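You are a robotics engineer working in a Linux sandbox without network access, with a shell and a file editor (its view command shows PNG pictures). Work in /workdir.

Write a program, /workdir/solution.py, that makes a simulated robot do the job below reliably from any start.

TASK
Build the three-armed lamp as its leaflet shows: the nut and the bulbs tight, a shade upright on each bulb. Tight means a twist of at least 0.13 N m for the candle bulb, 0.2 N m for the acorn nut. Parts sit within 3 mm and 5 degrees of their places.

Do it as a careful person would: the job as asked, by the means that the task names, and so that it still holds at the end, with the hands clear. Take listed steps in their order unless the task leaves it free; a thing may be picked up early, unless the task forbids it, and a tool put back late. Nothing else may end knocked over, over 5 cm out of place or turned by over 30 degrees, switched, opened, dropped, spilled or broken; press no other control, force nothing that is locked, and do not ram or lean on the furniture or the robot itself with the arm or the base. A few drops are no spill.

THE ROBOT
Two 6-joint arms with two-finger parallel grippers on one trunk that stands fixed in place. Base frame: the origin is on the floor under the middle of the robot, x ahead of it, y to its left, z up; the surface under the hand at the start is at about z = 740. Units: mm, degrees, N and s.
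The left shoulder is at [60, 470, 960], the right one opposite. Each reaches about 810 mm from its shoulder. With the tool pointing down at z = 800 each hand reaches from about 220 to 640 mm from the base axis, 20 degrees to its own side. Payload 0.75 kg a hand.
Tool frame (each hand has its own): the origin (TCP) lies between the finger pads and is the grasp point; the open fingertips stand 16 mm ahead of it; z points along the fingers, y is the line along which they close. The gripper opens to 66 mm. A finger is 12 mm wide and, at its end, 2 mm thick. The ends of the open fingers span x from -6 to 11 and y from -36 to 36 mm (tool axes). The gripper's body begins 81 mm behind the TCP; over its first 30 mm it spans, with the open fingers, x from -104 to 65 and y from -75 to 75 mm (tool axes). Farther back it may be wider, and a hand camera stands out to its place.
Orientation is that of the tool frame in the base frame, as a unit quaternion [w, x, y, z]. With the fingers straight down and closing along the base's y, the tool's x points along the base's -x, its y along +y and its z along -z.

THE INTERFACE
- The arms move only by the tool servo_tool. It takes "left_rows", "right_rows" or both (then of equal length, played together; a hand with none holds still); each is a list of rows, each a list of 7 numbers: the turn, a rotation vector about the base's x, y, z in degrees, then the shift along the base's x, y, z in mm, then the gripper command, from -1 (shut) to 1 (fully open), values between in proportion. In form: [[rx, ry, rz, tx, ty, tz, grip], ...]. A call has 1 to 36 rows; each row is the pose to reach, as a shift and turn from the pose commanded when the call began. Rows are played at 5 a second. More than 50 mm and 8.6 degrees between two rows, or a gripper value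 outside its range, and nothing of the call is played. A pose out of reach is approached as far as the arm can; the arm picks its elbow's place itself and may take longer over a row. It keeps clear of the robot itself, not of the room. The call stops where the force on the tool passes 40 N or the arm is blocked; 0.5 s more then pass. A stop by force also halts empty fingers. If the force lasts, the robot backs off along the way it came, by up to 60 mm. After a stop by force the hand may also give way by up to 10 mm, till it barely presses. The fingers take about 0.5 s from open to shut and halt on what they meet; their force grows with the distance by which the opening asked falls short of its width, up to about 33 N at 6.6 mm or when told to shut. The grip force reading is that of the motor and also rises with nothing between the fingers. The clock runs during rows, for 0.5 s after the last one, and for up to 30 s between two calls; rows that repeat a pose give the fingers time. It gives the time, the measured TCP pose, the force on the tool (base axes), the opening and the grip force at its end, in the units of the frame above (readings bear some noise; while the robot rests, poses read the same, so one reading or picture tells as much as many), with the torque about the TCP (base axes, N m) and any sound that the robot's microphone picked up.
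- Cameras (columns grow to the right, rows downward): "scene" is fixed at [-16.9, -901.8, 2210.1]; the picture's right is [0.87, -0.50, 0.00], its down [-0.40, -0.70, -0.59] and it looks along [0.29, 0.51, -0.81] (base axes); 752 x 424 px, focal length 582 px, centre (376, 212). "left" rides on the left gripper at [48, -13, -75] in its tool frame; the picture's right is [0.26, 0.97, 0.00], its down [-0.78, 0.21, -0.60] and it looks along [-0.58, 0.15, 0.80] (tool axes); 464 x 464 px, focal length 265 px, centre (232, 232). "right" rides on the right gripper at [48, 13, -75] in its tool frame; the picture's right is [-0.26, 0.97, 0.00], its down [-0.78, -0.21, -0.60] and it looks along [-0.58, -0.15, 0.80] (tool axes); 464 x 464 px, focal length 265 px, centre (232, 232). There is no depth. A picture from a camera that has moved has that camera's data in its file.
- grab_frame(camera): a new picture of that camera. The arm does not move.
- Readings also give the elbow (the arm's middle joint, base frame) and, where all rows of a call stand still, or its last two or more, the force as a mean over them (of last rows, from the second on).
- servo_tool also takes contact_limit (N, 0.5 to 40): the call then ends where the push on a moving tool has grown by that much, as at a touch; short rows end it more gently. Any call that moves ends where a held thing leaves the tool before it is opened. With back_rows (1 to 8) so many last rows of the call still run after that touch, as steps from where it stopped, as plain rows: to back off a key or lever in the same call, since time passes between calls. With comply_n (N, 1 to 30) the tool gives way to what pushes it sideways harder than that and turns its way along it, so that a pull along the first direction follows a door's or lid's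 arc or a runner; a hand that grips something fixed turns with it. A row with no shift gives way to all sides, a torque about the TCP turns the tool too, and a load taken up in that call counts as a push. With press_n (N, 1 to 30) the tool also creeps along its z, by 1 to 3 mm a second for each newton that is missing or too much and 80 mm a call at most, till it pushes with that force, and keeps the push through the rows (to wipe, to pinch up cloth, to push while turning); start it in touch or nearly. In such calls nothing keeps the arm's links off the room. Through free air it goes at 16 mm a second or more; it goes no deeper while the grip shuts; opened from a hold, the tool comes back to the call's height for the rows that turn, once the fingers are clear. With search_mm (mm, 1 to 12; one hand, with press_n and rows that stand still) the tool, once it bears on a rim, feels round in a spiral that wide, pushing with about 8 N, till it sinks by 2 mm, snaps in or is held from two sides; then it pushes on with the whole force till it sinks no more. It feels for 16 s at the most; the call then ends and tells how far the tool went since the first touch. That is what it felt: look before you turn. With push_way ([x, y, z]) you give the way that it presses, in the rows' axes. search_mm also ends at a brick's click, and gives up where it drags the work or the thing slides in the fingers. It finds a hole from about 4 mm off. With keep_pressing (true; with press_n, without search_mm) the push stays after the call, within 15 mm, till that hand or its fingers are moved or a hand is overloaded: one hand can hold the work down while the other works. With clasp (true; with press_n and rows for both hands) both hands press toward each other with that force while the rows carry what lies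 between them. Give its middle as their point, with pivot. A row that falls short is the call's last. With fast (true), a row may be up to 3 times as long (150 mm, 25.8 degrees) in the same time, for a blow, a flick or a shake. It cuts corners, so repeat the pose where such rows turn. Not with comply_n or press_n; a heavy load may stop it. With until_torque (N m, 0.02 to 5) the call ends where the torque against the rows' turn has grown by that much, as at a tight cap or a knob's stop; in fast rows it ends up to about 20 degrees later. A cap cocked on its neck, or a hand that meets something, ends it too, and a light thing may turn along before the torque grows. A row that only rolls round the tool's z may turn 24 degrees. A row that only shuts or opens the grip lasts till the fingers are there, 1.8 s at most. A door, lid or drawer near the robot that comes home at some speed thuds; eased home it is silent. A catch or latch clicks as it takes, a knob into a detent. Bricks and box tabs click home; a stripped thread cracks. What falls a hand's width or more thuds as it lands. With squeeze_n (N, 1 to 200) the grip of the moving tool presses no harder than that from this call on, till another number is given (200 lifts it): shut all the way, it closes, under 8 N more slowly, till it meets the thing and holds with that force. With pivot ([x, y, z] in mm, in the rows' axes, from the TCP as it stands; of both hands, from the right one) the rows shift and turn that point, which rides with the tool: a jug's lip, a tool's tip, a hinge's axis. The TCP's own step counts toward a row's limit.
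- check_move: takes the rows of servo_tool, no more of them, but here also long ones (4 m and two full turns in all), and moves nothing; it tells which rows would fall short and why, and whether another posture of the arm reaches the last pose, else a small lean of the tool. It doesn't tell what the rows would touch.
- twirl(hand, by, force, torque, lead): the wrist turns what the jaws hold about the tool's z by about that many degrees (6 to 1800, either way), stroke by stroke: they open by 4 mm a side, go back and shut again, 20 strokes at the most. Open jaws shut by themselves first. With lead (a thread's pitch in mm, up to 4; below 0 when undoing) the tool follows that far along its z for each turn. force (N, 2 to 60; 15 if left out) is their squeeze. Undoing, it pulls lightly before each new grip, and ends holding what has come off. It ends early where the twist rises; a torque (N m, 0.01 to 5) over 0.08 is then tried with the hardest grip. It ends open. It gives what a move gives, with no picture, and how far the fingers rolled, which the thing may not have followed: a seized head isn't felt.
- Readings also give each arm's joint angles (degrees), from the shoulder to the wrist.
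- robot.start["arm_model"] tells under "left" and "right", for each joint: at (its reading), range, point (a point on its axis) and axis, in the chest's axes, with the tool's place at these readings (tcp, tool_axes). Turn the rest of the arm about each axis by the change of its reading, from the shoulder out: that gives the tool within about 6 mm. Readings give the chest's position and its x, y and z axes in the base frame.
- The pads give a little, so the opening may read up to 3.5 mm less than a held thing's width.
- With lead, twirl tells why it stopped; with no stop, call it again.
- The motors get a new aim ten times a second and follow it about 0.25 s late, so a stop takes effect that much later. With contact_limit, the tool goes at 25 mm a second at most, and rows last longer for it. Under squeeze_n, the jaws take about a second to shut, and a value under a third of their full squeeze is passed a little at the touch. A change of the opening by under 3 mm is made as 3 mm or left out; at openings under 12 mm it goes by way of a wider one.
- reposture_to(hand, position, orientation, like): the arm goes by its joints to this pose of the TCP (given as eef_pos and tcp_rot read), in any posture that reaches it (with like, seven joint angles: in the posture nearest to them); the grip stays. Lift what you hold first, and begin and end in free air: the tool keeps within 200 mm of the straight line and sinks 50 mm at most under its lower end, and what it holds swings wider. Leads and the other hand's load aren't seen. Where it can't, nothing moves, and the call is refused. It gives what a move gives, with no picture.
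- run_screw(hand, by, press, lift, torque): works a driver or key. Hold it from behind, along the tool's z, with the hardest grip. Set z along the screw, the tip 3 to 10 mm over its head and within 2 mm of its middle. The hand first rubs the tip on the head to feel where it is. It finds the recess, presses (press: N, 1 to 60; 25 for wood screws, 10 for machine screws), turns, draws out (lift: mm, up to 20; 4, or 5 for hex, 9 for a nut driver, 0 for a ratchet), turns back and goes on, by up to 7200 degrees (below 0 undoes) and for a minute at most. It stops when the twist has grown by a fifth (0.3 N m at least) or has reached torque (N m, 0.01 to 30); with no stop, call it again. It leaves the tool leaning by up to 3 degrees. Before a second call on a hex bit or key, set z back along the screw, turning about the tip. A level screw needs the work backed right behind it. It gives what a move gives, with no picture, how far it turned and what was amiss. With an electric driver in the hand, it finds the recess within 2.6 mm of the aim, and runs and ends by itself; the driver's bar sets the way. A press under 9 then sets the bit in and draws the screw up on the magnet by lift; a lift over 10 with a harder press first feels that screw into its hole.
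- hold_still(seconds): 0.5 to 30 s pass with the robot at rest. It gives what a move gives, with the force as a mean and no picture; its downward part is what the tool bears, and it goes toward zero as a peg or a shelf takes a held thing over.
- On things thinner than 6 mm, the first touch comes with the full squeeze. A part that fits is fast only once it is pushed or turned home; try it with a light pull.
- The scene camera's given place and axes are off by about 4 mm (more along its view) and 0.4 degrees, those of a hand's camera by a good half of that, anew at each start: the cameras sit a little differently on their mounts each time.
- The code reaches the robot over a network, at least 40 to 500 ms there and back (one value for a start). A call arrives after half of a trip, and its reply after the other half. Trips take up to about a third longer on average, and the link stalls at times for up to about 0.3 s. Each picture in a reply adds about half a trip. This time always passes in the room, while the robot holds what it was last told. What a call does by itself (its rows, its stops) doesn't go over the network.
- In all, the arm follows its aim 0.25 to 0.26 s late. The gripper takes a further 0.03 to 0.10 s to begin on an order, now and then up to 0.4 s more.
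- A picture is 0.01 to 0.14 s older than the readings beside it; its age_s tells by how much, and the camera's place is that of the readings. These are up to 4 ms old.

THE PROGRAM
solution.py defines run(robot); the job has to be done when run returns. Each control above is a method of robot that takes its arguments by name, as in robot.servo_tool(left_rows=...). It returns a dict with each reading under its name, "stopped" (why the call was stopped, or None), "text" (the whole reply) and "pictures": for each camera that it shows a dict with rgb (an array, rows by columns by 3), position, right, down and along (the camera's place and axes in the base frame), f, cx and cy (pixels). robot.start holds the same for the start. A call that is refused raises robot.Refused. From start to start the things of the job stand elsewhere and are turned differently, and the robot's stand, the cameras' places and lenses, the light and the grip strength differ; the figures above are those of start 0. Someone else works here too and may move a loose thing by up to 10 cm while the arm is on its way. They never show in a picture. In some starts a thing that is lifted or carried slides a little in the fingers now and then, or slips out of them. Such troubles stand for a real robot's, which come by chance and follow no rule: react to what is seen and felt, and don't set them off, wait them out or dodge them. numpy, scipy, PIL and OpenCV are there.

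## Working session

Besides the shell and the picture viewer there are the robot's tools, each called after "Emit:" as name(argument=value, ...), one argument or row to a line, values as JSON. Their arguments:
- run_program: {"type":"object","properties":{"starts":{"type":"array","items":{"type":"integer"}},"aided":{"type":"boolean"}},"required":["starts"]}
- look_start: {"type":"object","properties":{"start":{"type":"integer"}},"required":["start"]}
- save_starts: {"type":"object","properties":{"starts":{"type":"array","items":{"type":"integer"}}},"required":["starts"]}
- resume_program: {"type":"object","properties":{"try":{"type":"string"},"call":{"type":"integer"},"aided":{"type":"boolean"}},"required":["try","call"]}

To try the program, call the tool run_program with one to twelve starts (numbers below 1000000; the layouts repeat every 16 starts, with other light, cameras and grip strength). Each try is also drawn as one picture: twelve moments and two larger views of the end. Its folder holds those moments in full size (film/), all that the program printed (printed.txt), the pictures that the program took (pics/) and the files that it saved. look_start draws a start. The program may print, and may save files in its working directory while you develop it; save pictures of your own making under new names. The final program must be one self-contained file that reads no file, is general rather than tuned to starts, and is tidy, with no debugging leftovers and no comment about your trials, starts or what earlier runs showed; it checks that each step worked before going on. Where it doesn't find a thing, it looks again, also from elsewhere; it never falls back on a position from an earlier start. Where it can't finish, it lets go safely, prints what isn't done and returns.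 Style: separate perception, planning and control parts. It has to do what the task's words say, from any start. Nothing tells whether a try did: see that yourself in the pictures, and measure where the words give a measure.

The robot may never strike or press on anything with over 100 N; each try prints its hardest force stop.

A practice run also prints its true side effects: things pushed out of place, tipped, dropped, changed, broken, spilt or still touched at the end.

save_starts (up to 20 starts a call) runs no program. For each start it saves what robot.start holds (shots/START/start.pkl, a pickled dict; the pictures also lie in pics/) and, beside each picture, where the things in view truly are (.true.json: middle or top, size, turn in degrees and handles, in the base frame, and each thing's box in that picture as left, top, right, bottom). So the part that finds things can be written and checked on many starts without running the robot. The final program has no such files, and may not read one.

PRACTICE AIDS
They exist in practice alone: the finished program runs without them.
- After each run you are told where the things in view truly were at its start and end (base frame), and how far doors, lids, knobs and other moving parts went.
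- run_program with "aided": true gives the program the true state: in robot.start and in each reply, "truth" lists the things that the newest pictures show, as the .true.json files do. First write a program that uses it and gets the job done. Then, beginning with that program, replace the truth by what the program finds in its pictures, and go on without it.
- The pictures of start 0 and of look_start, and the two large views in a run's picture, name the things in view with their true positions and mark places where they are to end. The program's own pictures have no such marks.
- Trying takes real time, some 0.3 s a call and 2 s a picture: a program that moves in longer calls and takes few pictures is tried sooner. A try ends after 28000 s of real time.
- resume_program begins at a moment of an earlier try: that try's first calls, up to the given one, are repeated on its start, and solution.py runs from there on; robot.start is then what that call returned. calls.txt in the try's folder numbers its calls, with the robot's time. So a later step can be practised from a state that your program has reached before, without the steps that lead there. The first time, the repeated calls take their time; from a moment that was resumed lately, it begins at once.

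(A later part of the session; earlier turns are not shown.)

```bash
cd /workdir; cat src/a_geometry.py src/b_shapes.py src/c_parts.py
```

```text
"""Builds the three-armed lamp: arms, cover, nut, sleeves, bulbs and shades, in the leaflet's order.

The file runs from geometry and part models over perception, planning and control to the job.
Lengths are in mm, angles in degrees; a pose is a 4 x 4 matrix in the base frame.
"""
import collections
import functools
import itertools

import cv2
import numpy as np
from scipy import ndimage
from scipy.sparse.csgraph import dijkstra
from scipy.spatial import ConvexHull
from scipy.spatial.transform import Rotation

# ======================================================================================
# Geometry
# ======================================================================================

X, Y, Z = np.eye(3)
TABLE_Z = 740.0
HANDS = ("left", "right")


def norm(v):
    return np.linalg.norm(v, axis=-1)


def unit(v):
    v = np.asarray(v, float)
    return v / np.maximum(norm(v), 1e-9)[..., None]


def dot(a, b):
    return np.sum(a * b, axis=-1)


def angle_between(a, b):
    return np.degrees(np.arccos(np.clip(dot(unit(a), unit(b)), -1, 1)))


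def turn(vector):
    """Rotation matrices from rotation vectors."""
    vector = np.array(vector, float)
    matrices = Rotation.from_rotvec(vector.reshape(-1, 3), degrees=True).as_matrix()
    return matrices.reshape(vector.shape + (3,))


def turn_vector(R):
    vectors = Rotation.from_matrix(np.reshape(R, (-1, 3, 3))).as_rotvec(degrees=True)
    return vectors.reshape(np.shape(R)[:-1])


def about(axis, angles):
    """Rotations by these angles about one unit axis."""
    a = np.radians(angles)[..., None, None]
    cross = np.cross(np.eye(3), axis)
    return np.eye(3) + np.sin(a) * cross + (1 - np.cos(a)) * (cross @ cross)


def turn_onto(a, b):
    """The shortest rotation that takes direction a to direction b."""
    axis = np.cross(a, b)
    if norm(axis) < 1e-9:
        axis = np.cross(a, X if abs(unit(a)[0]) < 0.9 else Y)
    return turn(unit(axis) * angle_between(a, b))


def pose(position=(0, 0, 0), R=np.eye(3)):
    position, R = np.asarray(position, float), np.asarray(R, float)
    T = np.zeros(np.broadcast_shapes(position.shape[:-1], R.shape[:-2]) + (4, 4))
    T[..., :3, :3], T[..., :3, 3], T[..., 3, 3] = R, position, 1
    return T


def pos(T):
    return T[..., :3, 3]


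def rot(T):
    return T[..., :3, :3]


def axis_z(T):
    return T[..., :3, 2]


def inverse(T):
    back = np.swapaxes(rot(T), -1, -2)
    return pose(-(back @ pos(T)[..., None])[..., 0], back)


def apply(T, points):
    """Points (n x 3) moved by one pose, or by each pose of a stack."""
    return points @ np.swapaxes(rot(T), -1, -2) + pos(T)[..., None, :]


def shifted(T, shift):
    return pose(pos(T) + shift, rot(T))


def nudged(T, step):
    """T turned about its own origin by step[:3] and shifted by step[3:], in the outer axes."""
    return pose(pos(T) + step[..., 3:], turn(step[..., :3]) @ rot(T))


def difference(A, B):
    """The step that nudges B onto A."""
    return np.concatenate([turn_vector(rot(A) @ np.swapaxes(rot(B), -1, -2)), pos(A) - pos(B)], -1)


def levelled(T):
    """The nearest pose that stands upright on the table."""
    return pose([*pos(T)[:2], TABLE_Z], about(Z, azimuth(T[:3, 0])))


def frame(z, y):
    """Rotations with the given z axis, and a y axis as near to the given one as may be."""
    z = unit(z)
    x = unit(np.cross(y, z))
    return np.stack([x, np.cross(z, x), np.broadcast_to(z, x.shape)], -1)


def heading(angles, rise=0.0):
    a, e = np.broadcast_arrays(np.radians(angles), np.radians(rise))
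    return np.stack([np.cos(a) * np.cos(e), np.sin(a) * np.cos(e), np.sin(e)], -1)


def azimuth(v):
    return np.degrees(np.arctan2(v[..., 1], v[..., 0]))


def wrap(angles):
    return (angles + 180) % 360 - 180


def motion_jacobian(levers):
    """How points at these levers from a body's origin move with the body's step."""
    J = np.zeros((len(levers), 3, 6))
    J[:, :, :3] = np.radians(np.cross(np.eye(3)[None], levers[:, None]).transpose(0, 2, 1))
    J[:, :, 3:] = np.eye(3)
    return J


# ======================================================================================
# Kinematics
# ======================================================================================

class Kinematics:
    """One arm: its joints' geometry, and the zero offsets that part true from read angles."""

    LIMITS = np.array([[-175, 175], [-104, 71], [2, 178], [-175, 175], [8, 126], [-175, 175.0]])
    UPPER = np.array([59.6, 0, 300.0])
    FORE = 300.0
    HAND = 199.7

    def __init__(self, hand):
        side = 1 if hand == "left" else -1
        self.shoulder = np.array([60.0, 470.0 * side, 960.0])
        self.signs = np.array([-side, 1, 1, -side, 1, -side], float)
        self.offsets = np.zeros(6)

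    def links(self, joints, true=True):
        """Elbow, wrist and tool pose for joint readings."""
        a = (joints + self.offsets * true) * self.signs
        base = about(Z, a[..., 0])
        elbow = self.shoulder + base @ about(Y, a[..., 1]) @ self.UPPER
        fore = base @ about(Y, a[..., 1] + a[..., 2])
        wrist = elbow + fore[..., 2] * self.FORE
        R = fore @ about(Z, a[..., 3]) @ about(Y, a[..., 4]) @ about(Z, a[..., 5])
        return elbow, wrist, pose(wrist + R[..., 2] * self.HAND, R)

    def tool(self, joints, true=True):
        return self.links(joints, true)[2]

    def jacobian(self, joints, seat=np.eye(4), true=True):
        """How a frame that rides on the tool moves with the joints."""
        return difference(self.tool(joints + np.eye(6) / 100, true) @ seat, self.tool(joints, true) @ seat).T * 100

    def solve(self, T, true=True):
        """Joint readings for tool poses, with the wrist bent forward; NaN out of reach."""
        w = pos(T) - axis_z(T) * self.HAND - self.shoulder
        upper = norm(self.UPPER)
        crank = np.arctan2(self.UPPER[0], self.UPPER[2])
        cosine = (dot(w, w) - upper ** 2 - self.FORE ** 2) / (2 * upper * self.FORE)
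        bend = np.arccos(np.clip(cosine, -1, 1))
        lean = np.arctan2(norm(w[..., :2]), w[..., 2])
        lean = lean - np.arctan2(self.FORE * np.sin(bend), upper + self.FORE * np.cos(bend))
        arm = np.stack([azimuth(w), np.degrees(lean - crank), np.degrees(bend + crank)], -1)
        fore = about(Z, arm[..., 0]) @ about(Y, arm[..., 1] + arm[..., 2])
        M = np.swapaxes(fore, -1, -2) @ rot(T)
        wrist = np.degrees(np.stack([np.arctan2(M[..., 1, 2], M[..., 0, 2]),
                                     np.arccos(np.clip(M[..., 2, 2], -1, 1)),
                                     np.arctan2(M[..., 2, 1], -M[..., 2, 0])], -1))
        joints = wrap(np.concatenate([arm, wrist], -1) * self.signs - self.offsets * true)
        return np.where(np.abs(cosine)[..., None] > 1, np.nan, joints)

    def room(self, joints):
        """Degrees left to the nearest joint end or to a stretched elbow; negative beyond."""
        left = np.minimum(joints - self.LIMITS[:, 0], self.LIMITS[:, 1] - joints).min(-1)
        return np.nan_to_num(np.minimum(left, (joints[..., 2] - 18) / 2), nan=-99)

    def backed(self, tool, distance):
        """A tool pose drawn back along its fingers, leaning towards the shoulder where the reach calls for that."""
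        leans = np.arange(0, 36, 3)
        poses = pose(pos(tool), about(unit(np.cross(pos(tool) - self.shoulder, Z)), leans) @ rot(tool)) @ pose(-Z * distance)
        return poses[(self.solve(poses)[:, 2] > np.where(leans, 25, 14)).argmax()]


# ======================================================================================
# Shapes: distances for clearance and sight lines, edges for matching with pictures
# ======================================================================================

BRASS, DARK, WHITE, RED, WOOD, CLOTH, TRIM = COLOURS = range(7)


def polyline_distance(points, line):
    best = np.full(points.shape[:-1], np.inf)
    for a, b in zip(line[:-1], line[1:]):
        along = np.clip(dot(points - a, b - a) / max(dot(b - a, b - a), 1e-9), 0, 1)
        best = np.minimum(best, norm(points - a - along[..., None] * (b - a)))
    return best


def spread(a, b, gap):
    """Evenly spaced points inside the segment from a to b."""
    count = max(1, round(float(norm(b - a)) / gap))
    return a + np.outer((np.arange(count) + 0.5) / count, b - a)


class Field:
    """A function of the plane, tabulated round an outline and continued outward like a distance."""

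    def __init__(self, outline, function):
        self.low, self.high = outline.min(0) - 20, outline.max(0) + 20
        self.cell = max(0.25, (self.high - self.low).max() / 500)
        axes = [np.arange(a, b + 2 * self.cell, self.cell) for a, b in zip(self.low, self.high)]
        self.values = function(np.stack(np.meshgrid(*axes, indexing="ij"), -1)).astype(np.float32)

    def __call__(self, u, v):
        cu, cv = np.clip(u, self.low[0], self.high[0]), np.clip(v, self.low[1], self.high[1])
        i = ((cu - self.low[0]) / self.cell + 0.5).astype(np.intp)
        j = ((cv - self.low[1]) / self.cell + 0.5).astype(np.intp)
        return np.hypot(self.values[i, j], np.hypot(u - cu, v - cv)) * np.sign(self.values[i, j])


class Turned:
    """A profile of (radius, height) corners, anticlockwise, swept round a z axis.

    With `square` it is swept round a rectangle whose half sides exceed the radius by that pair.
    """

    def __init__(self, material, profile, place=pose(), square=None):
        self.material, self.place, self.square = material, place, square
        self.profile = np.array(profile, float)
        self.field = None
        sides = np.diff(self.profile, axis=0)
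        self.normals = unit(np.stack([sides[:, 1], -sides[:, 0]], -1))

    def _signed_distance(self, points):
        mirrored = np.stack([np.abs(points[..., 0]), points[..., 1]], -1)
        inside = np.zeros(points.shape[:-1], bool)
        for a, b in zip(self.profile, np.roll(self.profile, -1, 0)):
            if a[1] != b[1]:
                crossing = a[0] + (mirrored[..., 1] - a[1]) * (b[0] - a[0]) / (b[1] - a[1])
                inside ^= ((a[1] > mirrored[..., 1]) != (b[1] > mirrored[..., 1])) & (mirrored[..., 0] < crossing)
        return np.maximum(polyline_distance(mirrored, self.profile), 1e-3) * np.where(inside, -1, 1)

    def distance(self, points):
        if self.field is None:
            self.field = Field(self.profile, self._signed_distance)
        p = (points - pos(self.place)) @ rot(self.place)
        if self.square is None:
            return self.field(np.hypot(p[..., 0], p[..., 1]), p[..., 2])
        u, v = np.abs(p[..., 0]) - self.square[0], np.abs(p[..., 1]) - self.square[1]
        return self.field(np.maximum(np.maximum(u, v), 0), p[..., 2])

    def _circle(self, radius, height, gap):
        """Points round the axis, with the level outward direction at each."""
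        if self.square is None:
            out = heading(np.linspace(0, 360, max(8, int(6.3 * radius / gap)), endpoint=False))
            return out * radius + Z * height, out
        half = np.array([radius + self.square[0], radius + self.square[1], 0])
        sides = [(spread((o + np.cross(Z, o)) * half, (o - np.cross(Z, o)) * half, gap), o) for o in (X, Y, -X, -Y)]
        return (np.vstack([p for p, _ in sides]) + Z * height,
                np.vstack([np.tile(o, (len(p), 1)) for p, o in sides]))

    def surface(self, gap):
        """Points on the surface, and its normals there."""
        points, normals = [], []
        for a, b, n in zip(self.profile[:-1], self.profile[1:], self.normals):
            for radius, height in spread(a, b, gap):
                circle, out = self._circle(radius, height, gap)
                points.append(circle)
                normals.append(out * n[0] + Z * n[1])
        return apply(self.place, np.vstack(points)), np.vstack(normals) @ rot(self.place).T

    def edges(self, eye, gap):
        """Rows of point, tangent and the normals of the two faces, for the edges seen from the eye."""
        eye = (eye - pos(self.place)) @ rot(self.place)
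        rows = [np.zeros((0, 4, 3))]
        closed = np.allclose(self.profile[0], self.profile[-1])
        for k in range(0 if closed else 1, len(self.profile) - 1):
            before, after = self.normals[k - 1], self.normals[k]
            circle, out = self._circle(*self.profile[k], gap)
            n1, n2 = out * before[0] + Z * before[1], out * after[0] + Z * after[1]
            shown = (dot(before, after) < 0.85) | (dot(eye - circle, n1) * dot(eye - circle, n2) < 0)
            rows.append(np.stack([circle, np.cross(Z, out), n1, n2], 1)[shown])
        for a, b, n in zip(self.profile[:-1], self.profile[1:], self.normals):
            if n[0] > 0.05:
                rows += self._lengthwise_edges(a, b, n, eye, gap)
        rows = np.vstack(rows) @ rot(self.place).T
        rows[:, 0] += pos(self.place)
        return rows

    def _lengthwise_edges(self, a, b, n, eye, gap):
        if self.square is None:
            cosine = (dot(a, n) - eye[2] * n[1]) / max(norm(eye[:2]) * n[0], 1e-9)
            if abs(cosine) >= 0.98:
                return []
            outs = heading(azimuth(eye) + np.degrees(np.arccos(cosine)) * np.array([1, -1]))
            lines = [(o * a[0], o * b[0], o, o) for o in outs]
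        else:
            extra = np.array([*self.square, 0])
            lines = [((o + t) * (a[0] + extra), (o + t) * (b[0] + extra), o, t) for o in (X, -X) for t in (Y, -Y)]
        rows = []
        for start, end, o1, o2 in lines:
            start, end = start + Z * a[1], end + Z * b[1]
            rest = [unit(end - start), o1 * n[0] + Z * n[1], o2 * n[0] + Z * n[1]]
            rows.append(np.array([[point, *rest] for point in spread(start, end, gap)]))
        return rows


class Tube:
    """A round tube along a line of (x, z) points."""

    def __init__(self, material, line, radius):
        self.material, self.line, self.radius = material, np.array(line, float), radius
        self.field = None

    def distance(self, points):
        if self.field is None:
            self.field = Field(self.line, lambda p: np.maximum(polyline_distance(p, self.line), 1e-3))
        return np.hypot(self.field(points[..., 0], points[..., 2]), points[..., 1]) - self.radius

    def _core(self, gap):
        line = np.insert(self.line, 1, 0, axis=1)
        pieces = [(spread(a, b, gap), unit(b - a)) for a, b in zip(line[:-1], line[1:])]
        return np.vstack([p for p, _ in pieces]), np.vstack([np.tile(t, (len(p), 1)) for p, t in pieces])

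    def surface(self, gap):
        core, along = self._core(gap)
        normals = np.vstack([np.cross(along, Y) * c + Y * s for c, s, _ in heading(np.arange(0, 360, 60))])
        core = np.vstack([np.tile(core, (6, 1)), np.insert(self.line[[0, -1]], 1, 0, axis=1)])
        normals = np.vstack([normals, -along[0], along[-1]])
        return core + normals * self.radius, normals

    def edges(self, eye, gap):
        core, along = self._core(gap)
        side = unit(np.cross(along, eye - core))
        return np.vstack([np.stack([core + s * self.radius, along, s, s], 1) for s in (side, -side)])


class Hull:
    """The convex hull of some corners."""

    def __init__(self, material, corners):
        self.material, self.hull = material, ConvexHull(np.array(corners, float))
        self.planes = np.unique(self.hull.equations.round(6), axis=0)

    def distance(self, points):
        return (points @ self.planes[:, :3].T + self.planes[:, 3]).max(-1)

    def surface(self, gap):
        points, normals = [], []
        for corners, plane in zip(self.hull.points[self.hull.simplices], self.hull.equations):
            n = int(norm(corners - np.roll(corners, 1, 0)).max() / gap) + 1
            points.append(np.array([(i, j, n - i - j) for i in range(n + 1) for j in range(n + 1 - i)]) @ corners / n)
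            normals.append(np.tile(plane[:3], (len(points[-1]), 1)))
        return np.vstack(points), np.vstack(normals)


def box(material, xs, ys, zs):
    return Hull(material, list(itertools.product(xs, ys, zs)))


def thinned(points, gap):
    """Indices of points, taken farthest first, such that no point is farther than `gap` from them."""
    chosen, distances = [], norm(points - points.mean(0)) + 1e3
    while distances.max() > gap:
        chosen.append(distances.argmax())
        distances = np.minimum(distances, norm(points - points[chosen[-1]]))
    return np.array(chosen)


def block(material, low, high, place=pose()):
    low, high = np.array(low, float), np.array(high, float)
    half = (high - low) / 2
    r = min(half[:2])
    profile = [(0, -half[2]), (r, -half[2]), (r, half[2]), (0, half[2])]
    return Turned(material, profile, place @ pose((low + high) / 2), square=(half[0] - r, half[1] - r))


def ring(material, radius, height, thickness):
    return Turned(material, heading(np.arange(0, 361, 30))[:, :2] * thickness + [radius, height])


class Shape:
    """A rigid thing made of pieces, with points `gap` apart on its skin.

    `round_` says that a turn about its z axis changes nothing; `wall` is how thin its walls are.
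    """

    def __init__(self, name, pieces, round_=False, gap=7.0, wall=3.5):
        self.name, self.pieces, self.round, self.gap, self.wall = name, pieces, round_, gap, wall
        samples = [piece.surface(gap / 2) for piece in pieces]
        self.points = np.vstack([p for p, _ in samples])
        self.normals = np.vstack([n for _, n in samples])
        self.materials = np.concatenate([np.full(len(p), piece.material) for (p, _), piece in zip(samples, pieces)])
        self.middle = (self.points.min(0) + self.points.max(0)) / 2
        self.radius = norm(self.points - self.middle).max() + 2
        outer = np.nonzero(self.distance(self.points + self.normals) > 0)[0]
        kept = outer[thinned(self.points[outer], gap)]
        self.points, self.normals, self.materials = self.points[kept], self.normals[kept], self.materials[kept]

    def distance(self, points):
        return np.minimum.reduce([piece.distance(points) for piece in self.pieces])

    def edges(self, eye, gap):
        """Points, tangents, outward directions, whether each lies on an outline, and materials."""
        parts = [piece.edges(eye, gap) for piece in self.pieces]
        materials = np.concatenate([np.full(len(rows), piece.material) for rows, piece in zip(parts, self.pieces)])
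        point, tangent, n1, n2 = np.vstack(parts).transpose(1, 0, 2)
        sight = unit(eye - point)
        facing = np.stack([dot(sight, n1), dot(sight, n2)])
        shown = facing.max(0) > -0.12
        outline = facing.min(0) < 0.08
        return point[shown], tangent[shown], unit(n1 + n2)[shown], outline[shown], materials[shown]


class Thing:
    """A shape at a pose. `quality` tells how well that suited the pictures; `riders` are mounted on it."""

    def __init__(self, shape, T):
        self.shape, self.T, self.quality, self.riders = shape, T, 1.0, []

    def move_to(self, T):
        for rider in self.riders:
            rider.move_to(T @ inverse(self.T) @ rider.T)
        self.T = T

    def at(self, T):
        """A copy of the thing, with all that it carries, at another pose."""
        copy = Thing(self.shape, T)
        copy.riders = [rider.at(T @ inverse(self.T) @ rider.T) for rider in self.riders]
        return copy

    @property
    def family(self):
        """The thing and all that it carries."""
        return [self] + [thing for rider in self.riders for thing in rider.family]

    @property
    def middle(self):
        return apply(self.T, self.shape.middle[None])[0]

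    def edges(self, eye, gap):
        points, tangents, outward, *rest = self.shape.edges((eye - pos(self.T)) @ rot(self.T), gap)
        return apply(self.T, points), tangents @ rot(self.T).T, outward @ rot(self.T).T, *rest

    def distance(self, points, within):
        """Distances of points from the thing, cut off at `within`."""
        result = np.full(points.shape[:-1], float(within))
        offset = points - self.middle
        near = np.einsum("...i,...i", offset, offset) < (self.shape.radius + within) ** 2
        if near.any():
            result[near] = np.minimum(within, self.shape.distance((points[near] - pos(self.T)) @ rot(self.T)))
        return result


# ======================================================================================
# The lamp's parts, the fixtures on the table, and the robot's own shape
# ======================================================================================

SOCKETS = pose(R=about(Z, [0, 120, 240])) @ pose([20, 0, 94.7])
HOLDER = pose([90, 0, 8.1])

COLUMN = Shape("column", [
    Turned(BRASS, [(0, 0), (69.5, 0), (69.5, 6.7), (45.8, 12), (24.9, 17.5), (19, 22), (11.15, 34.2), (16.1, 46.5),
                   (15.6, 50.4), (11, 58.9), (30.9, 67.8), (30.9, 70.75), (10.95, 70.75), (10.95, 94.7), (3.9, 94.7),
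                   (3.9, 132), (0, 132)]),
    *(Turned(BRASS, [(0, -24), (9.04, -24), (9.04, 0), (6.26, 0), (5.3, -2), (5.3, -22), (0, -22)], socket, (0, 0))
      for socket in SOCKETS)])

ARM = Shape("arm", [
    Turned(BRASS, [(0, -20.4), (4.3, -20.4), (5.05, -19.5), (5.05, 0), (0, 0)], square=(0, 0)),
    block(BRASS, [-6.55, -6.56, 0], [15.5, 6.56, 13.7]),
    Tube(BRASS, [(15.5, 6.9), (28.2, 6.9), (35.4, 2.2), (43.2, -18.8), (51.8, -26.5), (81.2, -26.7), (90.2, -16.5),
                 (90, 1.7)], 4.23),
    Turned(BRASS, [(0, -6.4), (5, -6.4), (23, -2.5), (23, 0), (0, 0)], HOLDER),
    Turned(DARK, [(0, 0), (10.34, 0), (10.34, 48), (7.2, 48), (7.2, 30), (0, 30)], HOLDER)], gap=5.0)

COVER = Shape("cover", [
    Turned(BRASS, [(4.46, 0), (25.8, 0), (25.8, 9.1), (17.5, 12.5), (6.2, 15.9), (4.46, 15.9), (4.46, 0)])], True, 5.0)

NUT = Shape("nut", [
    Turned(BRASS, [(0, 14), (4.33, 14), (4.33, 0), (10.6, 0), (12.3, 4), (12.2, 17.9), (8.4, 27), (1.75, 35.85),
                   (0, 35.85)])], True, 4.0)

SLEEVE = Shape("sleeve", [Turned(WHITE, [(10.73, 0), (14, 0), (14, 47.8), (10.73, 47.8), (10.73, 0)])], True, 5.0, 2.2)
SLEEVE_FLIP = pose(Z * 47.8, about(X, 180))

BULB = Shape("bulb", [
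    Turned(WHITE, [(0, 0), (3.6, 0), (6.7, 3), (6.7, 16.7), (10.9, 22), (15.6, 31), (17.67, 42), (16.66, 53),
                   (12.7, 68), (6.5, 82), (2.8, 87.7), (0, 89)])], True, 5.0)

SHADE = Shape("shade", [
    Turned(RED, [(48, 2.5), (50, 2.5), (27.9, 72.5), (25.9, 72.5)]), ring(TRIM, 50.2, 1.6, 1.6), ring(TRIM, 26.6, 73.6, 1.6),
    ring(BRASS, 11.9, 59.4, 1.1), ring(BRASS, 19.1, 30, 1.1)], True, 8.0, 1.2)
SPOKE = np.array([[13, 0, 60.5], [25.5, 0, 72.5]])

HOLDER_ON_PAN = Shape("holder", [Turned(piece.material, piece.profile) for piece in ARM.pieces[3:]], True, 5.0)

ARM_RACK = Shape("arm rack", [
    block(WOOD, [-72, -99.6, 0], [71.5, 99.6, 15]), block(WOOD, [-61.8, -99.6, 15], [-34.2, 99.6, 29.4]),
    *(Turned(WOOD, [(0, 29.4), (14.1, 29.4), (14.1, 53.6), (5.5, 53.6), (5.5, 32), (0, 32)], pose([-48, y, 0]), (0, 0))
      for y in (-66, 0, 66))], gap=12.0)

BULB_RACK = Shape("bulb rack", [block(WOOD, [-94.7, -30, 0], [94.7, 30, 21.5])], gap=10.0)

SLEEVE_BOARD = Shape("sleeve board", [
    block(WOOD, [-84.5, -25, 0], [84.5, 25, 11]),
    *(Turned(WOOD, [(0, 11), (8.1, 11), (8.1, 25.6), (0, 25.6)], pose([x, 0, 0])) for x in (-58, 0, 58))], gap=10.0)

LEAFLET = Shape("leaflet", [
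    block(WHITE, [0, -209.5, 0], [3, 209.5, 297], pose([0, 0, 3.6], about(Y, 30))),
    block(WHITE, [0, -209.5, 0], [220, 209.5, 3])], gap=25.0)

FINGER_CORNERS = np.array([(x, y, z) for z, xs, ys in [(16, (-2.5, 8.5), (0, 2.5)), (-47, (-22, 29), (0, 17)),
                                                      (-68, (-20, 25), (0, 22))] for x in xs for y in ys], float)
FINGERS = [Shape("finger", [Hull(DARK, FINGER_CORNERS * [1, side, 1])], gap=7.0) for side in (1, -1)]
PALM = Shape("palm", [
    box(DARK, (-22, 26), (-75, 75), (-68, -128)), box(DARK, (-32, 26), (-28, 28), (-128, -200)),
    box(DARK, (-110, -60), (-22, 22), (-92, -140)), box(DARK, (-70, -22), (-14, 14), (-110, -152)),
    box(DARK, (26, 66), (-27, 27), (-73, -108))], gap=13.0)
LINK = Shape("link", [Tube(DARK, [(0, 0), (0, 300)], 36)], gap=30.0)
TRUNK = Shape("trunk", [box(DARK, (-200, 180), (-620, 620), (500, 832)),
                        *(box(DARK, (-20, 125), (400 * side, 540 * side), (832, 1010)) for side in (1, -1))], gap=200.0)


def fingers(tool, opening):
    return [Thing(shape, tool @ pose(Y * side * opening / 2)) for shape, side in zip(FINGERS, (1, -1))]
```

```bash
cd /workdir; cat src/d_pictures.py src/e_fitting.py
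```

```text
# ======================================================================================
# Perception: pictures, and where they were taken from
# ======================================================================================

def blur(image, sigma):
    return cv2.GaussianBlur(image, (0, 0), sigma)


def sample(image, uv):
    uv = uv.astype(np.float32)
    flat = uv.reshape(-1, uv.shape[-2], 2)
    values = cv2.remap(image, flat[..., 0], flat[..., 1], cv2.INTER_LINEAR, borderMode=cv2.BORDER_REPLICATE)
    return values.reshape(uv.shape[:-1] + image.shape[2:])


def flattened(image, H, shape):
    return cv2.warpPerspective(image, H, shape[::-1], flags=cv2.INTER_LINEAR | cv2.WARP_INVERSE_MAP)


def ramp(values, zero, one):
    return np.clip((values - zero) / (one - zero), 0, 1)


def log_colour(rgb, sigma):
    """Log blue and red against green, and log green."""
    logs = np.log(blur(rgb.astype(np.float32), sigma) + 4)
    return logs[..., 2] - logs[..., 1], logs[..., 0] - logs[..., 1], logs[..., 1]


class Camera:
    """A hand camera: its seat on the tool, and the table's colour as it sees it."""

    def __init__(self, hand, kinematics):
        side = 1 if hand == "left" else -1
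        axes = frame([-0.5755, 0.1542 * side, 0.8032], [-0.7758, 0.2079 * side, -0.5958])
        self.hand, self.kinematics = hand, kinematics
        self.nominal = pose([47.6, -12.7 * side, -75.3], axes)
        self.mount = self.nominal.copy()
        self.colours = []

    def place(self, joints):
        return self.kinematics.tool(joints) @ self.mount

    def table_colour(self, rgb):
        blue, red, light = log_colour(rgb[::3, ::3], 0.7)
        table = (blue > 0.1) & (blue > red) & (light > 3.9)
        if table.mean() > 0.15 or table.any() and not self.colours:
            self.colours.append([np.median(channel[table]) for channel in (blue, red, light)])
        return np.median(self.colours, 0)


class Picture:
    """A hand camera's picture with its pose, its colour classes and what the own fingers hide."""

    def __init__(self, camera, data, joints, opening):
        self.camera, self.rgb, self.opening = camera, data["rgb"], opening
        self.focal, self.centre = data["f"], np.array([data["cx"], data["cy"]]) - 0.5
        self.size = np.array(self.rgb.shape[1::-1])
        told = pose(data["position"], frame(data["along"], data["down"]))
        self.joints = camera.kinematics.solve(told @ inverse(camera.nominal), true=False)
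        if np.isnan(self.joints).any():
            self.joints = joints
        self.T = camera.place(self.joints)
        self.colour = blur(self.rgb.astype(np.float32), 0.6)
        self.classes = self._classify(camera.table_colour(self.rgb))
        self.fingers = self._finger_mask()

    @property
    def tool(self):
        return self.T @ inverse(self.camera.mount)

    def _classify(self, table):
        """For each material a layer that tells, from 0 to 255, how well each pixel's colour suits it."""
        blue, red, light = (channel - level for channel, level in zip(log_colour(self.rgb, 0.8), table))
        warm = red + blue / 3
        pale = ramp(blue, -0.09, -0.15) * ramp(blue, -0.68, -0.52) * ramp(red, 0.26, 0.16)
        layers = {BRASS: ramp(blue, -0.52, -0.72) * ramp(red, 0.7, 0.5) * ramp(light, -1.6, -1.1),
                  DARK: pale * ramp(light - blue, -0.05, -0.4),
                  WHITE: pale * ramp(light + blue, -1.3, -0.7) * ramp(light - 2 * blue, 0.0, 0.25) * ramp(warm, -0.055, -0.09),
                  RED: ramp(red, 0.25, 0.45) * ramp(blue, -0.55, -0.35),
                  WOOD: pale * ramp(blue, -0.26, -0.34) * ramp(warm, -0.11, -0.08),
                  CLOTH: ramp(blue, -0.17, -0.10) * ramp(red, 0.16, 0.08) * ramp(light, -1.4, -1.0),
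                  TRIM: ramp(blue, -0.28, -0.42) * ramp(blue, -0.95, -0.78) * ramp(red, 0.04, 0.12) * ramp(red, 0.52, 0.36)}
        return np.array([layers[material] * 255 for material in COLOURS], np.uint8)

    def _finger_mask(self):
        mask = np.zeros(self.rgb.shape[:2], np.uint8)
        for finger in fingers(pose(), self.opening):
            local = apply(inverse(self.camera.mount) @ finger.T, finger.shape.pieces[0].hull.points)
            uv = local[:, :2] / np.maximum(local[:, 2:], 4) * self.focal + self.centre
            cv2.fillConvexPoly(mask, cv2.convexHull(np.round(uv).astype(np.int32)), 1)
        return cv2.dilate(mask, np.ones((9, 9), np.uint8)) > 0

    def project(self, points):
        """Pixels and depths."""
        local = (points - pos(self.T)) @ rot(self.T)
        return local[..., :2] / np.maximum(local[..., 2:], 1) * self.focal + self.centre, local[..., 2]

    def sees(self, points, margin=3):
        """Pixels of the points, and whether they are in the picture and clear of the fingers."""
        uv, depth = self.project(points)
        inside = (depth > 15) & (uv > margin).all(-1) & (uv < self.size - 1 - margin).all(-1)
        pixels = np.clip(uv + 0.5, 0, self.size - 1).astype(np.intp)
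        return pixels, inside & ~self.fingers[pixels[..., 1], pixels[..., 0]]

    def cover(self, things):
        """For each material, the pixels on which the things have it, hidden or not."""
        layers = np.zeros(self.classes.shape, np.uint8)
        for thing in things:
            uv, depth = self.project(apply(thing.T, thing.shape.points))
            radii = (0.7 * thing.shape.gap * self.focal / np.maximum(depth, 30) + 1.5).astype(int)
            near = (depth > 30) & (np.abs(uv - self.centre).max(1) < self.centre[0] + radii)
            for (u, v), radius, material in zip(uv[near].round().astype(int).tolist(), radii[near].tolist(), thing.shape.materials[near]):
                cv2.circle(layers[material], (u, v), radius, 1, -1)
        return layers

    def plan_view(self, corner, cell, shape):
        """The map from the cells of a level grid (rows along x) to pixels, and the cells' depths."""
        lens = np.array([[self.focal, 0, self.centre[0]], [0, self.focal, self.centre[1]], [0, 0, 1]])
        H = lens @ rot(self.T).T @ np.column_stack([Y * cell, X * cell, corner - pos(self.T)])
        return H, (H[2, 0] * np.arange(shape[1]) + H[2, 1] * np.arange(shape[0])[:, None] + H[2, 2]).astype(np.float32)

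    def rays(self, uv):
        return np.concatenate([(uv - self.centre) / self.focal, np.ones(uv.shape[:-1] + (1,))], -1) @ rot(self.T).T

    def on_level(self, uv, height=TABLE_Z):
        rays = self.rays(uv)
        return pos(self.T) + rays * ((height - self.T[2, 3]) / rays[..., 2:])


class Grain:
    """The table's colour grain seen from straight above; it ties pictures to each other."""

    CORNER = np.array([150.0, -780.0])
    EXTENT = np.array([870.0, 1560.0])

    def __init__(self, cell, values, weights):
        self.cell, self.values, self.weights = cell, values, weights

    @classmethod
    def of(cls, picture, cell):
        shape = tuple((cls.EXTENT / cell).astype(int))
        H, depth = picture.plan_view(np.append(cls.CORNER, TABLE_Z), cell, shape)
        table = (picture.classes[CLOTH] > 127) & (picture.colour[..., 2] < 250) & (picture.colour[..., 1] > 35)
        table = cv2.erode(cv2.morphologyEx(table.astype(np.uint8), cv2.MORPH_CLOSE, np.ones((3, 3))), np.ones((9, 9)))
        footprint = np.maximum(depth ** 2 / np.float32(picture.focal * (picture.T[2, 3] - TABLE_Z)), 0.8)
        mask = ((flattened(table.astype(np.float32), H, shape) > 0.99) & (depth > 10) & (footprint < 3.4)).astype(np.float32)
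        tint = flattened(log_colour(picture.rgb, 0.9)[0], H, shape) * mask
        fine, coarse = (blur(tint, s) / (blur(mask, s) + 1e-4) for s in (1.0, 4.7))
        return cls(cell, (fine - coarse) * mask, mask / footprint ** 2)

    @classmethod
    def merged(cls, grains):
        weights = sum(g.weights for g in grains)
        return cls(grains[0].cell, sum(g.values * g.weights for g in grains) / (weights + 1e-6), weights)

    def matches(self, other, reach, half=13, step=17):
        """Pairs of table points, here and in the other grain, that look alike."""
        both = ((self.weights > 0) & (other.weights > 0)).astype(np.float32)
        if both[::8, ::8].sum() < 20:
            return np.zeros((0, 2, 3))
        r = int(np.ceil(reach / self.cell))
        wide = np.pad(other.values, r + half)
        filled = cv2.boxFilter(both, -1, (2 * half + 1,) * 2, borderType=cv2.BORDER_CONSTANT)
        pairs = []
        for i, j in np.argwhere(filled[half:-half:step, half:-half:step] > 0.72) * step + half:
            patch = self.values[i - half:i + half + 1, j - half:j + half + 1]
            C = cv2.matchTemplate(wide[i:i + 2 * (r + half) + 1, j:j + 2 * (r + half) + 1], patch, cv2.TM_CCORR_NORMED)
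            a, b = np.unravel_index(C.argmax(), C.shape)
            if C[a, b] < 0.6 or min(a, b) == 0 or max(a, b) == 2 * r:
                continue
            N = C[a - 1:a + 2, b - 1:b + 2].astype(float)
            skew = (N[0, 2] + N[2, 0] - N[0, 0] - N[2, 2]) / 4
            curve = np.array([[2 * N[1, 1] - N[0, 1] - N[2, 1], skew], [skew, 2 * N[1, 1] - N[1, 0] - N[1, 2]]])
            if np.linalg.eigvalsh(curve)[0] > 0.004:
                peak = np.linalg.solve(curve, [(N[2, 1] - N[0, 1]) / 2, (N[1, 2] - N[1, 0]) / 2])
                pairs.append([[i, j], np.array([i + a - r, j + b - r]) + peak])
        flat = np.reshape(pairs, (-1, 2, 2)) * self.cell + self.CORNER
        return np.concatenate([flat, np.full(flat.shape[:2] + (1,), TABLE_Z)], -1)


def ground_jacobian(picture, points):
    """How the table points under fixed pixels move with the camera's step."""
    levers = points - pos(picture.T)
    J = motion_jacobian(levers)
    return J[:, :2] - (levers[:, :2] / levers[:, 2:])[:, :, None] * J[:, 2:]


class Calibration:
    """Finds the joints' zero offsets and the cameras' seats from pictures that share table grain."""

    PRIOR = np.array([1.0, 1.0, 1.0, 2.5, 4.0, 3.0, 0.3, 0.3, 0.3, 1.8, 1.8, 1.8])
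    PLAY = np.array([0.07, 0.07, 0.07, 0.35, 0.35, 0.35])

    def __init__(self, cameras):
        self.cameras = cameras
        self.values = np.zeros((2, 12))
        self.grain = None

    def _adopt(self):
        for hand, values in zip(HANDS, self.values):
            camera = self.cameras[hand]
            camera.kinematics.offsets = values[:6].copy()
            camera.mount = nudged(camera.nominal, values[6:])

    def _prediction(self, picture):
        """The camera's pose by the joints, and how it changes with that hand's twelve values."""
        camera, steps = picture.camera, np.eye(6) * 0.01
        T = camera.place(picture.joints)
        varied = [camera.place(picture.joints + steps), camera.kinematics.tool(picture.joints) @ nudged(camera.mount, steps)]
        return T, difference(np.concatenate(varied), T).T / 0.01

    def _adjust(self, pictures, links, noise):
        count = 24 + 6 * len(pictures)
        for round_ in range(9):
            H, g = np.zeros((count, count)), np.zeros(count)
            H[:24, :24] = np.diag(np.tile(self.PRIOR, 2) ** -2.0)
            g[:24] = H[:24, :24] @ self.values.ravel()

            def add(columns, J, residuals, weights):
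                H[np.ix_(columns, columns)] += J.T @ (J * weights[:, None])
                g[columns] += J.T @ (residuals * weights)

            own = [24 + 6 * k + np.arange(6) for k in range(len(pictures))]
            for picture, columns in zip(pictures, own):
                T, J = self._prediction(picture)
                gap = difference(picture.T, T)
                shared = 12 * HANDS.index(picture.camera.hand) + np.arange(12)
                add(np.r_[columns, shared], np.hstack([np.eye(6), -J]), gap, 1 / (self.PLAY ** 2 + gap ** 2 / 6))
            scale = noise * max(1, 8 * 0.55 ** round_)
            for i, j, uv_i, uv_j in links:
                a, b = pictures[i].on_level(uv_i), pictures[j].on_level(uv_j)
                J = np.concatenate([ground_jacobian(pictures[i], (a + b) / 2), -ground_jacobian(pictures[j], (a + b) / 2)], 2)
                weights = 0.5 / (scale ** 2 + norm(a - b) ** 2)
                add(np.r_[own[i], own[j]], J.reshape(-1, 12), (a - b)[:, :2].ravel(), np.repeat(weights, 2))
            step = -np.linalg.solve(H, g)
            self.values += step[:24].reshape(2, 12)
            self._adopt()
            for picture, columns in zip(pictures, own):
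                picture.T = nudged(picture.T, step[columns])
        self.doubt = np.sqrt(np.diag(np.linalg.inv(H))[:24]).reshape(2, 12)

    def solve(self, pictures):
        passes = [(2.6, 65, 4.0), (1.5, 22, 1.5)] * (self.grain is None) + [(1.5, 6, 0.7), (1.5, 4, 0.6)]
        for cell, reach, noise in passes:
            grains = [Grain.of(picture, cell) for picture in pictures]
            links = []
            for i, j in itertools.combinations(range(len(pictures)), 2):
                pairs = grains[i].matches(grains[j], reach)
                if len(pairs) >= 3:
                    links.append((i, j, pictures[i].project(pairs[:, 0])[0], pictures[j].project(pairs[:, 1])[0]))
            self._adjust(pictures, links, noise)
        self.grain = Grain.merged([Grain.of(picture, 1.5) for picture in pictures])

    def register(self, picture):
        """Refine a picture's pose against the table's grain; returns how many patches agree."""
        pairs = Grain.of(picture, 1.5).matches(self.grain, 7)
        if len(pairs) < 5:
            return 0
        uv, told = picture.project(pairs[:, 0])[0], picture.T
        for scale in (3, 1.5, 0.8, 0.6, 0.6):
            gaps = (picture.on_level(uv) - pairs[:, 1])[:, :2]
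            J = ground_jacobian(picture, pairs[:, 1]).reshape(-1, 6)
            weights = np.repeat(1 / (scale ** 2 + norm(gaps) ** 2), 2)
            drift = difference(picture.T, told)
            prior = 1 / (2 * self.PLAY ** 2 + drift ** 2 / 6)
            H = J.T @ (J * weights[:, None]) + np.diag(prior)
            picture.T = nudged(picture.T, -np.linalg.solve(H, J.T @ (gaps.ravel() * weights) + prior * drift))
        return int((norm(gaps) < 1.2).sum())


# ======================================================================================
# Perception: fitting a shape's edges to pictures
# ======================================================================================

def hidden(points, eye, things):
    """Which points the things hide from the eye."""
    ways, lengths = unit(eye - points), norm(eye - points)
    blocked = np.zeros(len(points), bool)
    for thing in things:
        along = dot(thing.middle - points, ways)
        half = np.sqrt(np.maximum(thing.shape.radius ** 2 - norm(thing.middle - points) ** 2 + along ** 2, 0))
        first, last = np.maximum(along - half, 2), np.minimum(along + half, lengths - 10)
        near = (first < last) & ~blocked
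        if near.any():
            steps = np.linspace(first[near], last[near], int((last - first)[near].max() / thing.shape.wall) + 2).T
            blocked[near] = thing.distance(points[near, None] + ways[near, None] * steps[..., None], 1).min(1) < -0.35
    return blocked


class Sighting:
    """The edges that a thing and its riders should show in one picture, and where the picture has them."""

    def __init__(self, thing, picture, others=(), carrier=np.eye(4)):
        self.picture, self.carrier = picture, carrier
        placed = thing.at(carrier @ thing.T)
        eye = apply(inverse(placed.T), pos(picture.T)[None])[0]
        self.scale = picture.focal / norm(eye - thing.shape.middle)
        edges = [member.edges(eye, max(1.5, 4.5 / self.scale)) for member in thing.at(pose()).family]
        columns = [np.concatenate(column) for column in zip(*edges)]
        points = apply(placed.T, columns[0])
        keep = picture.sees(points, 6)[1] & (points[:, 2] > TABLE_Z - 3)
        keep[keep] = ~hidden(points[keep], pos(picture.T), [*placed.family, *others])
        self.points, self.tangents, self.outward, self.outline, self.materials = (c[keep] for c in columns)
        self.reach = self.targets = self.normals = self.strength = None

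    def search(self, T, reach):
        """Look across each edge for the step in colour that suits it best: `reach` pixels far, more if close by."""
        picture, T = self.picture, self.carrier @ T
        reach = self.reach = 2 + (reach - 2) * np.clip(self.scale, 1, 3)
        uv, along, out = (picture.project(apply(T, self.points + d))[0] for d in (0, self.tangents * 0.2, self.outward * 0.2))
        along = unit(along - uv)
        normals = along[:, ::-1] * [1, -1]
        normals *= np.where(dot(normals, out - uv) < 0, -1, 1)[:, None]
        offsets = np.arange(-2 * np.ceil(reach) - 6, 2 * np.ceil(reach) + 7) / 2
        lines = uv[:, None] + normals[:, None] * offsets[:, None]
        colour = sum(sample(picture.colour, lines + along[:, None] * s) for s in (-1.2, 0, 1.2)) / 3
        slope = norm(np.gradient(colour, axis=1)) * 2
        contrast = norm(np.gradient(np.log(colour + 12), axis=1)) * 2
        own = np.zeros(lines.shape[:2], np.float32)
        for material in np.unique(self.materials):
            rows = self.materials == material
            own[rows] = sample(picture.classes[material], lines[rows]) / 255
        inner, outer = np.roll(own, 4, 1), np.roll(own, -4, 1)
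        score = contrast / (contrast + 0.12) * (0.25 + 0.75 * inner)
        score *= np.where(self.outline[:, None], 1 - 0.45 * outer, 0.8)
        score *= (slope >= np.roll(slope, 1, 1)) & (slope > np.roll(slope, -1, 1)) & (np.abs(offsets) <= reach)
        best = np.clip((score * np.exp(-(offsets / reach) ** 2)).argmax(1), 1, len(offsets) - 2)
        rows = np.arange(len(uv))
        before, peak, after = (slope[rows, best + k] for k in (-1, 0, 1))
        found = offsets[best] + np.clip((after - before) / np.maximum(2 * peak - before - after, 1e-6), -1, 1) / 4
        self.normals, self.targets = normals, dot(uv, normals) + found
        self.strength = ramp(score[rows, best], 0.08, 0.4)

    def residuals(self, T):
        """Pixel gaps, and how they change as the edge points move."""
        picture = self.picture
        points = apply(self.carrier @ T, self.points)
        uv, depth = picture.project(points)
        slant = dot(self.normals, uv - picture.centre)[:, None]
        gradient = np.hstack([self.normals * picture.focal, -slant]) / np.maximum(depth, 1)[:, None] @ rot(picture.T).T
        return dot(uv, self.normals) - self.targets, gradient, points


class Fit:
    """A fitted pose, with the number of edge points expected in each picture and the share that was found."""

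    def __init__(self, T, shares, counts):
        self.T, self.shares, self.counts = T, np.array(shares), np.array(counts)
        self.share = float(self.shares @ self.counts / max(self.counts.sum(), 1))


def fit_pose(thing, pictures, others=(), slack=(6.0, 6.0), reaches=(10, 6, 3.5, 2, 2), carriers=None):
    """Fit a thing to pictures. `slack` is the doubt in its turn and place: two or six numbers.

    With `carriers`, the thing's pose counts from a frame that stood at these poses for the pictures.
    """
    prior = np.diag(np.repeat(slack, 6 // len(slack)) ** -2.0)
    prior[:3, :3] += 100 * thing.shape.round * np.outer(axis_z(thing.T), axis_z(thing.T))
    carriers = [np.eye(4)] * len(pictures) if carriers is None else carriers
    start, T = thing.T @ pose(thing.shape.middle), thing.T
    sightings = []
    for stage, reach in enumerate(reaches):
        if stage % 2 == 0 and (stage < len(reaches) - 1 or not stage):
            sightings = [Sighting(thing.at(T), p, others, c) for p, c in zip(pictures, carriers)]
        usable = [s for s in sightings if len(s.points) > 5]
        for sighting in usable:
            sighting.search(T, reach)
        for narrowing in (2.5, 4, 4):
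            centred = T @ pose(thing.shape.middle)
            H, g = prior, prior @ difference(centred, start)
            for s in usable:
                gaps, gradient, points = s.residuals(T)
                levers = apply(inverse(s.carrier), points) - pos(centred)
                J = np.einsum("ni,nij->nj", gradient @ rot(s.carrier), motion_jacobian(levers))
                weights = s.strength / ((s.reach / narrowing) ** 2 + gaps ** 2) / 4
                H, g = H + J.T @ (J * weights[:, None]), g + J.T @ (gaps * weights)
            T = nudged(centred, -np.linalg.solve(H, g)) @ pose(-thing.shape.middle)
    shares = [float(np.mean(s.strength * ramp(np.abs(s.residuals(T)[0]), 1.6, 0.8))) if len(s.points) > 5 else 0.0
              for s in sightings]
    return Fit(T, shares, [len(s.points) for s in sightings])


def best_fit(thing, starts, pictures, others, slack, carriers=None):
    """Fit a thing from each of several poses, and finish the fit that suits the pictures best."""
    rough = [fit_pose(thing.at(T), pictures[:4], others, slack, (9, 6, 3), carriers) for T in starts]
    T = max(rough, key=lambda fit: fit.share).T
    return fit_pose(thing.at(T), pictures, others, slack, (4, 3, 2, 2), carriers)


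def fit_sockets(column, pictures, others):
    """Find how a column is turned, once its place is known."""
    turned = [Thing(COLUMN, T) for T in column.T @ pose(R=about(Z, np.arange(-60, 60, 10)))]
    best = max((fit_pose(thing, pictures[:3], others, (0.1, 0.1, 8, 0.3, 0.3, 0.2), (3,)) for thing in turned), key=lambda fit: fit.share)
    return fit_pose(Thing(COLUMN, best.T), pictures, others, (0.2, 0.2, 8, 2, 2, 0.6), (3, 2, 2))


def fit_spokes(shade, pictures):
    """The shade's pose, turned so that one of its three bright spokes lies along its x."""
    poses = shade.T @ pose(R=about(Z, np.arange(0, 360, 4)))
    points = apply(poses, spread(*SPOKE, 2.5)).reshape(-1, 3)
    total, count = np.zeros(len(points)), np.zeros(len(points))
    for picture in pictures:
        seen = picture.sees(points)[1] & ~hidden(points, pos(picture.T), [shade])
        if seen.any():
            light = np.log(sample(picture.colour, picture.project(points)[0][None])[0, :, 0] + 25)
            total, count = total + seen * (light - np.median(light[seen])), count + seen
    scores = total.reshape(3, 30, -1).sum((0, 2)) / (count.reshape(3, 30, -1).sum((0, 2)) + 5)
    return poses[ndimage.gaussian_filter1d(scores, 1, mode="wrap").argmax()]
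```

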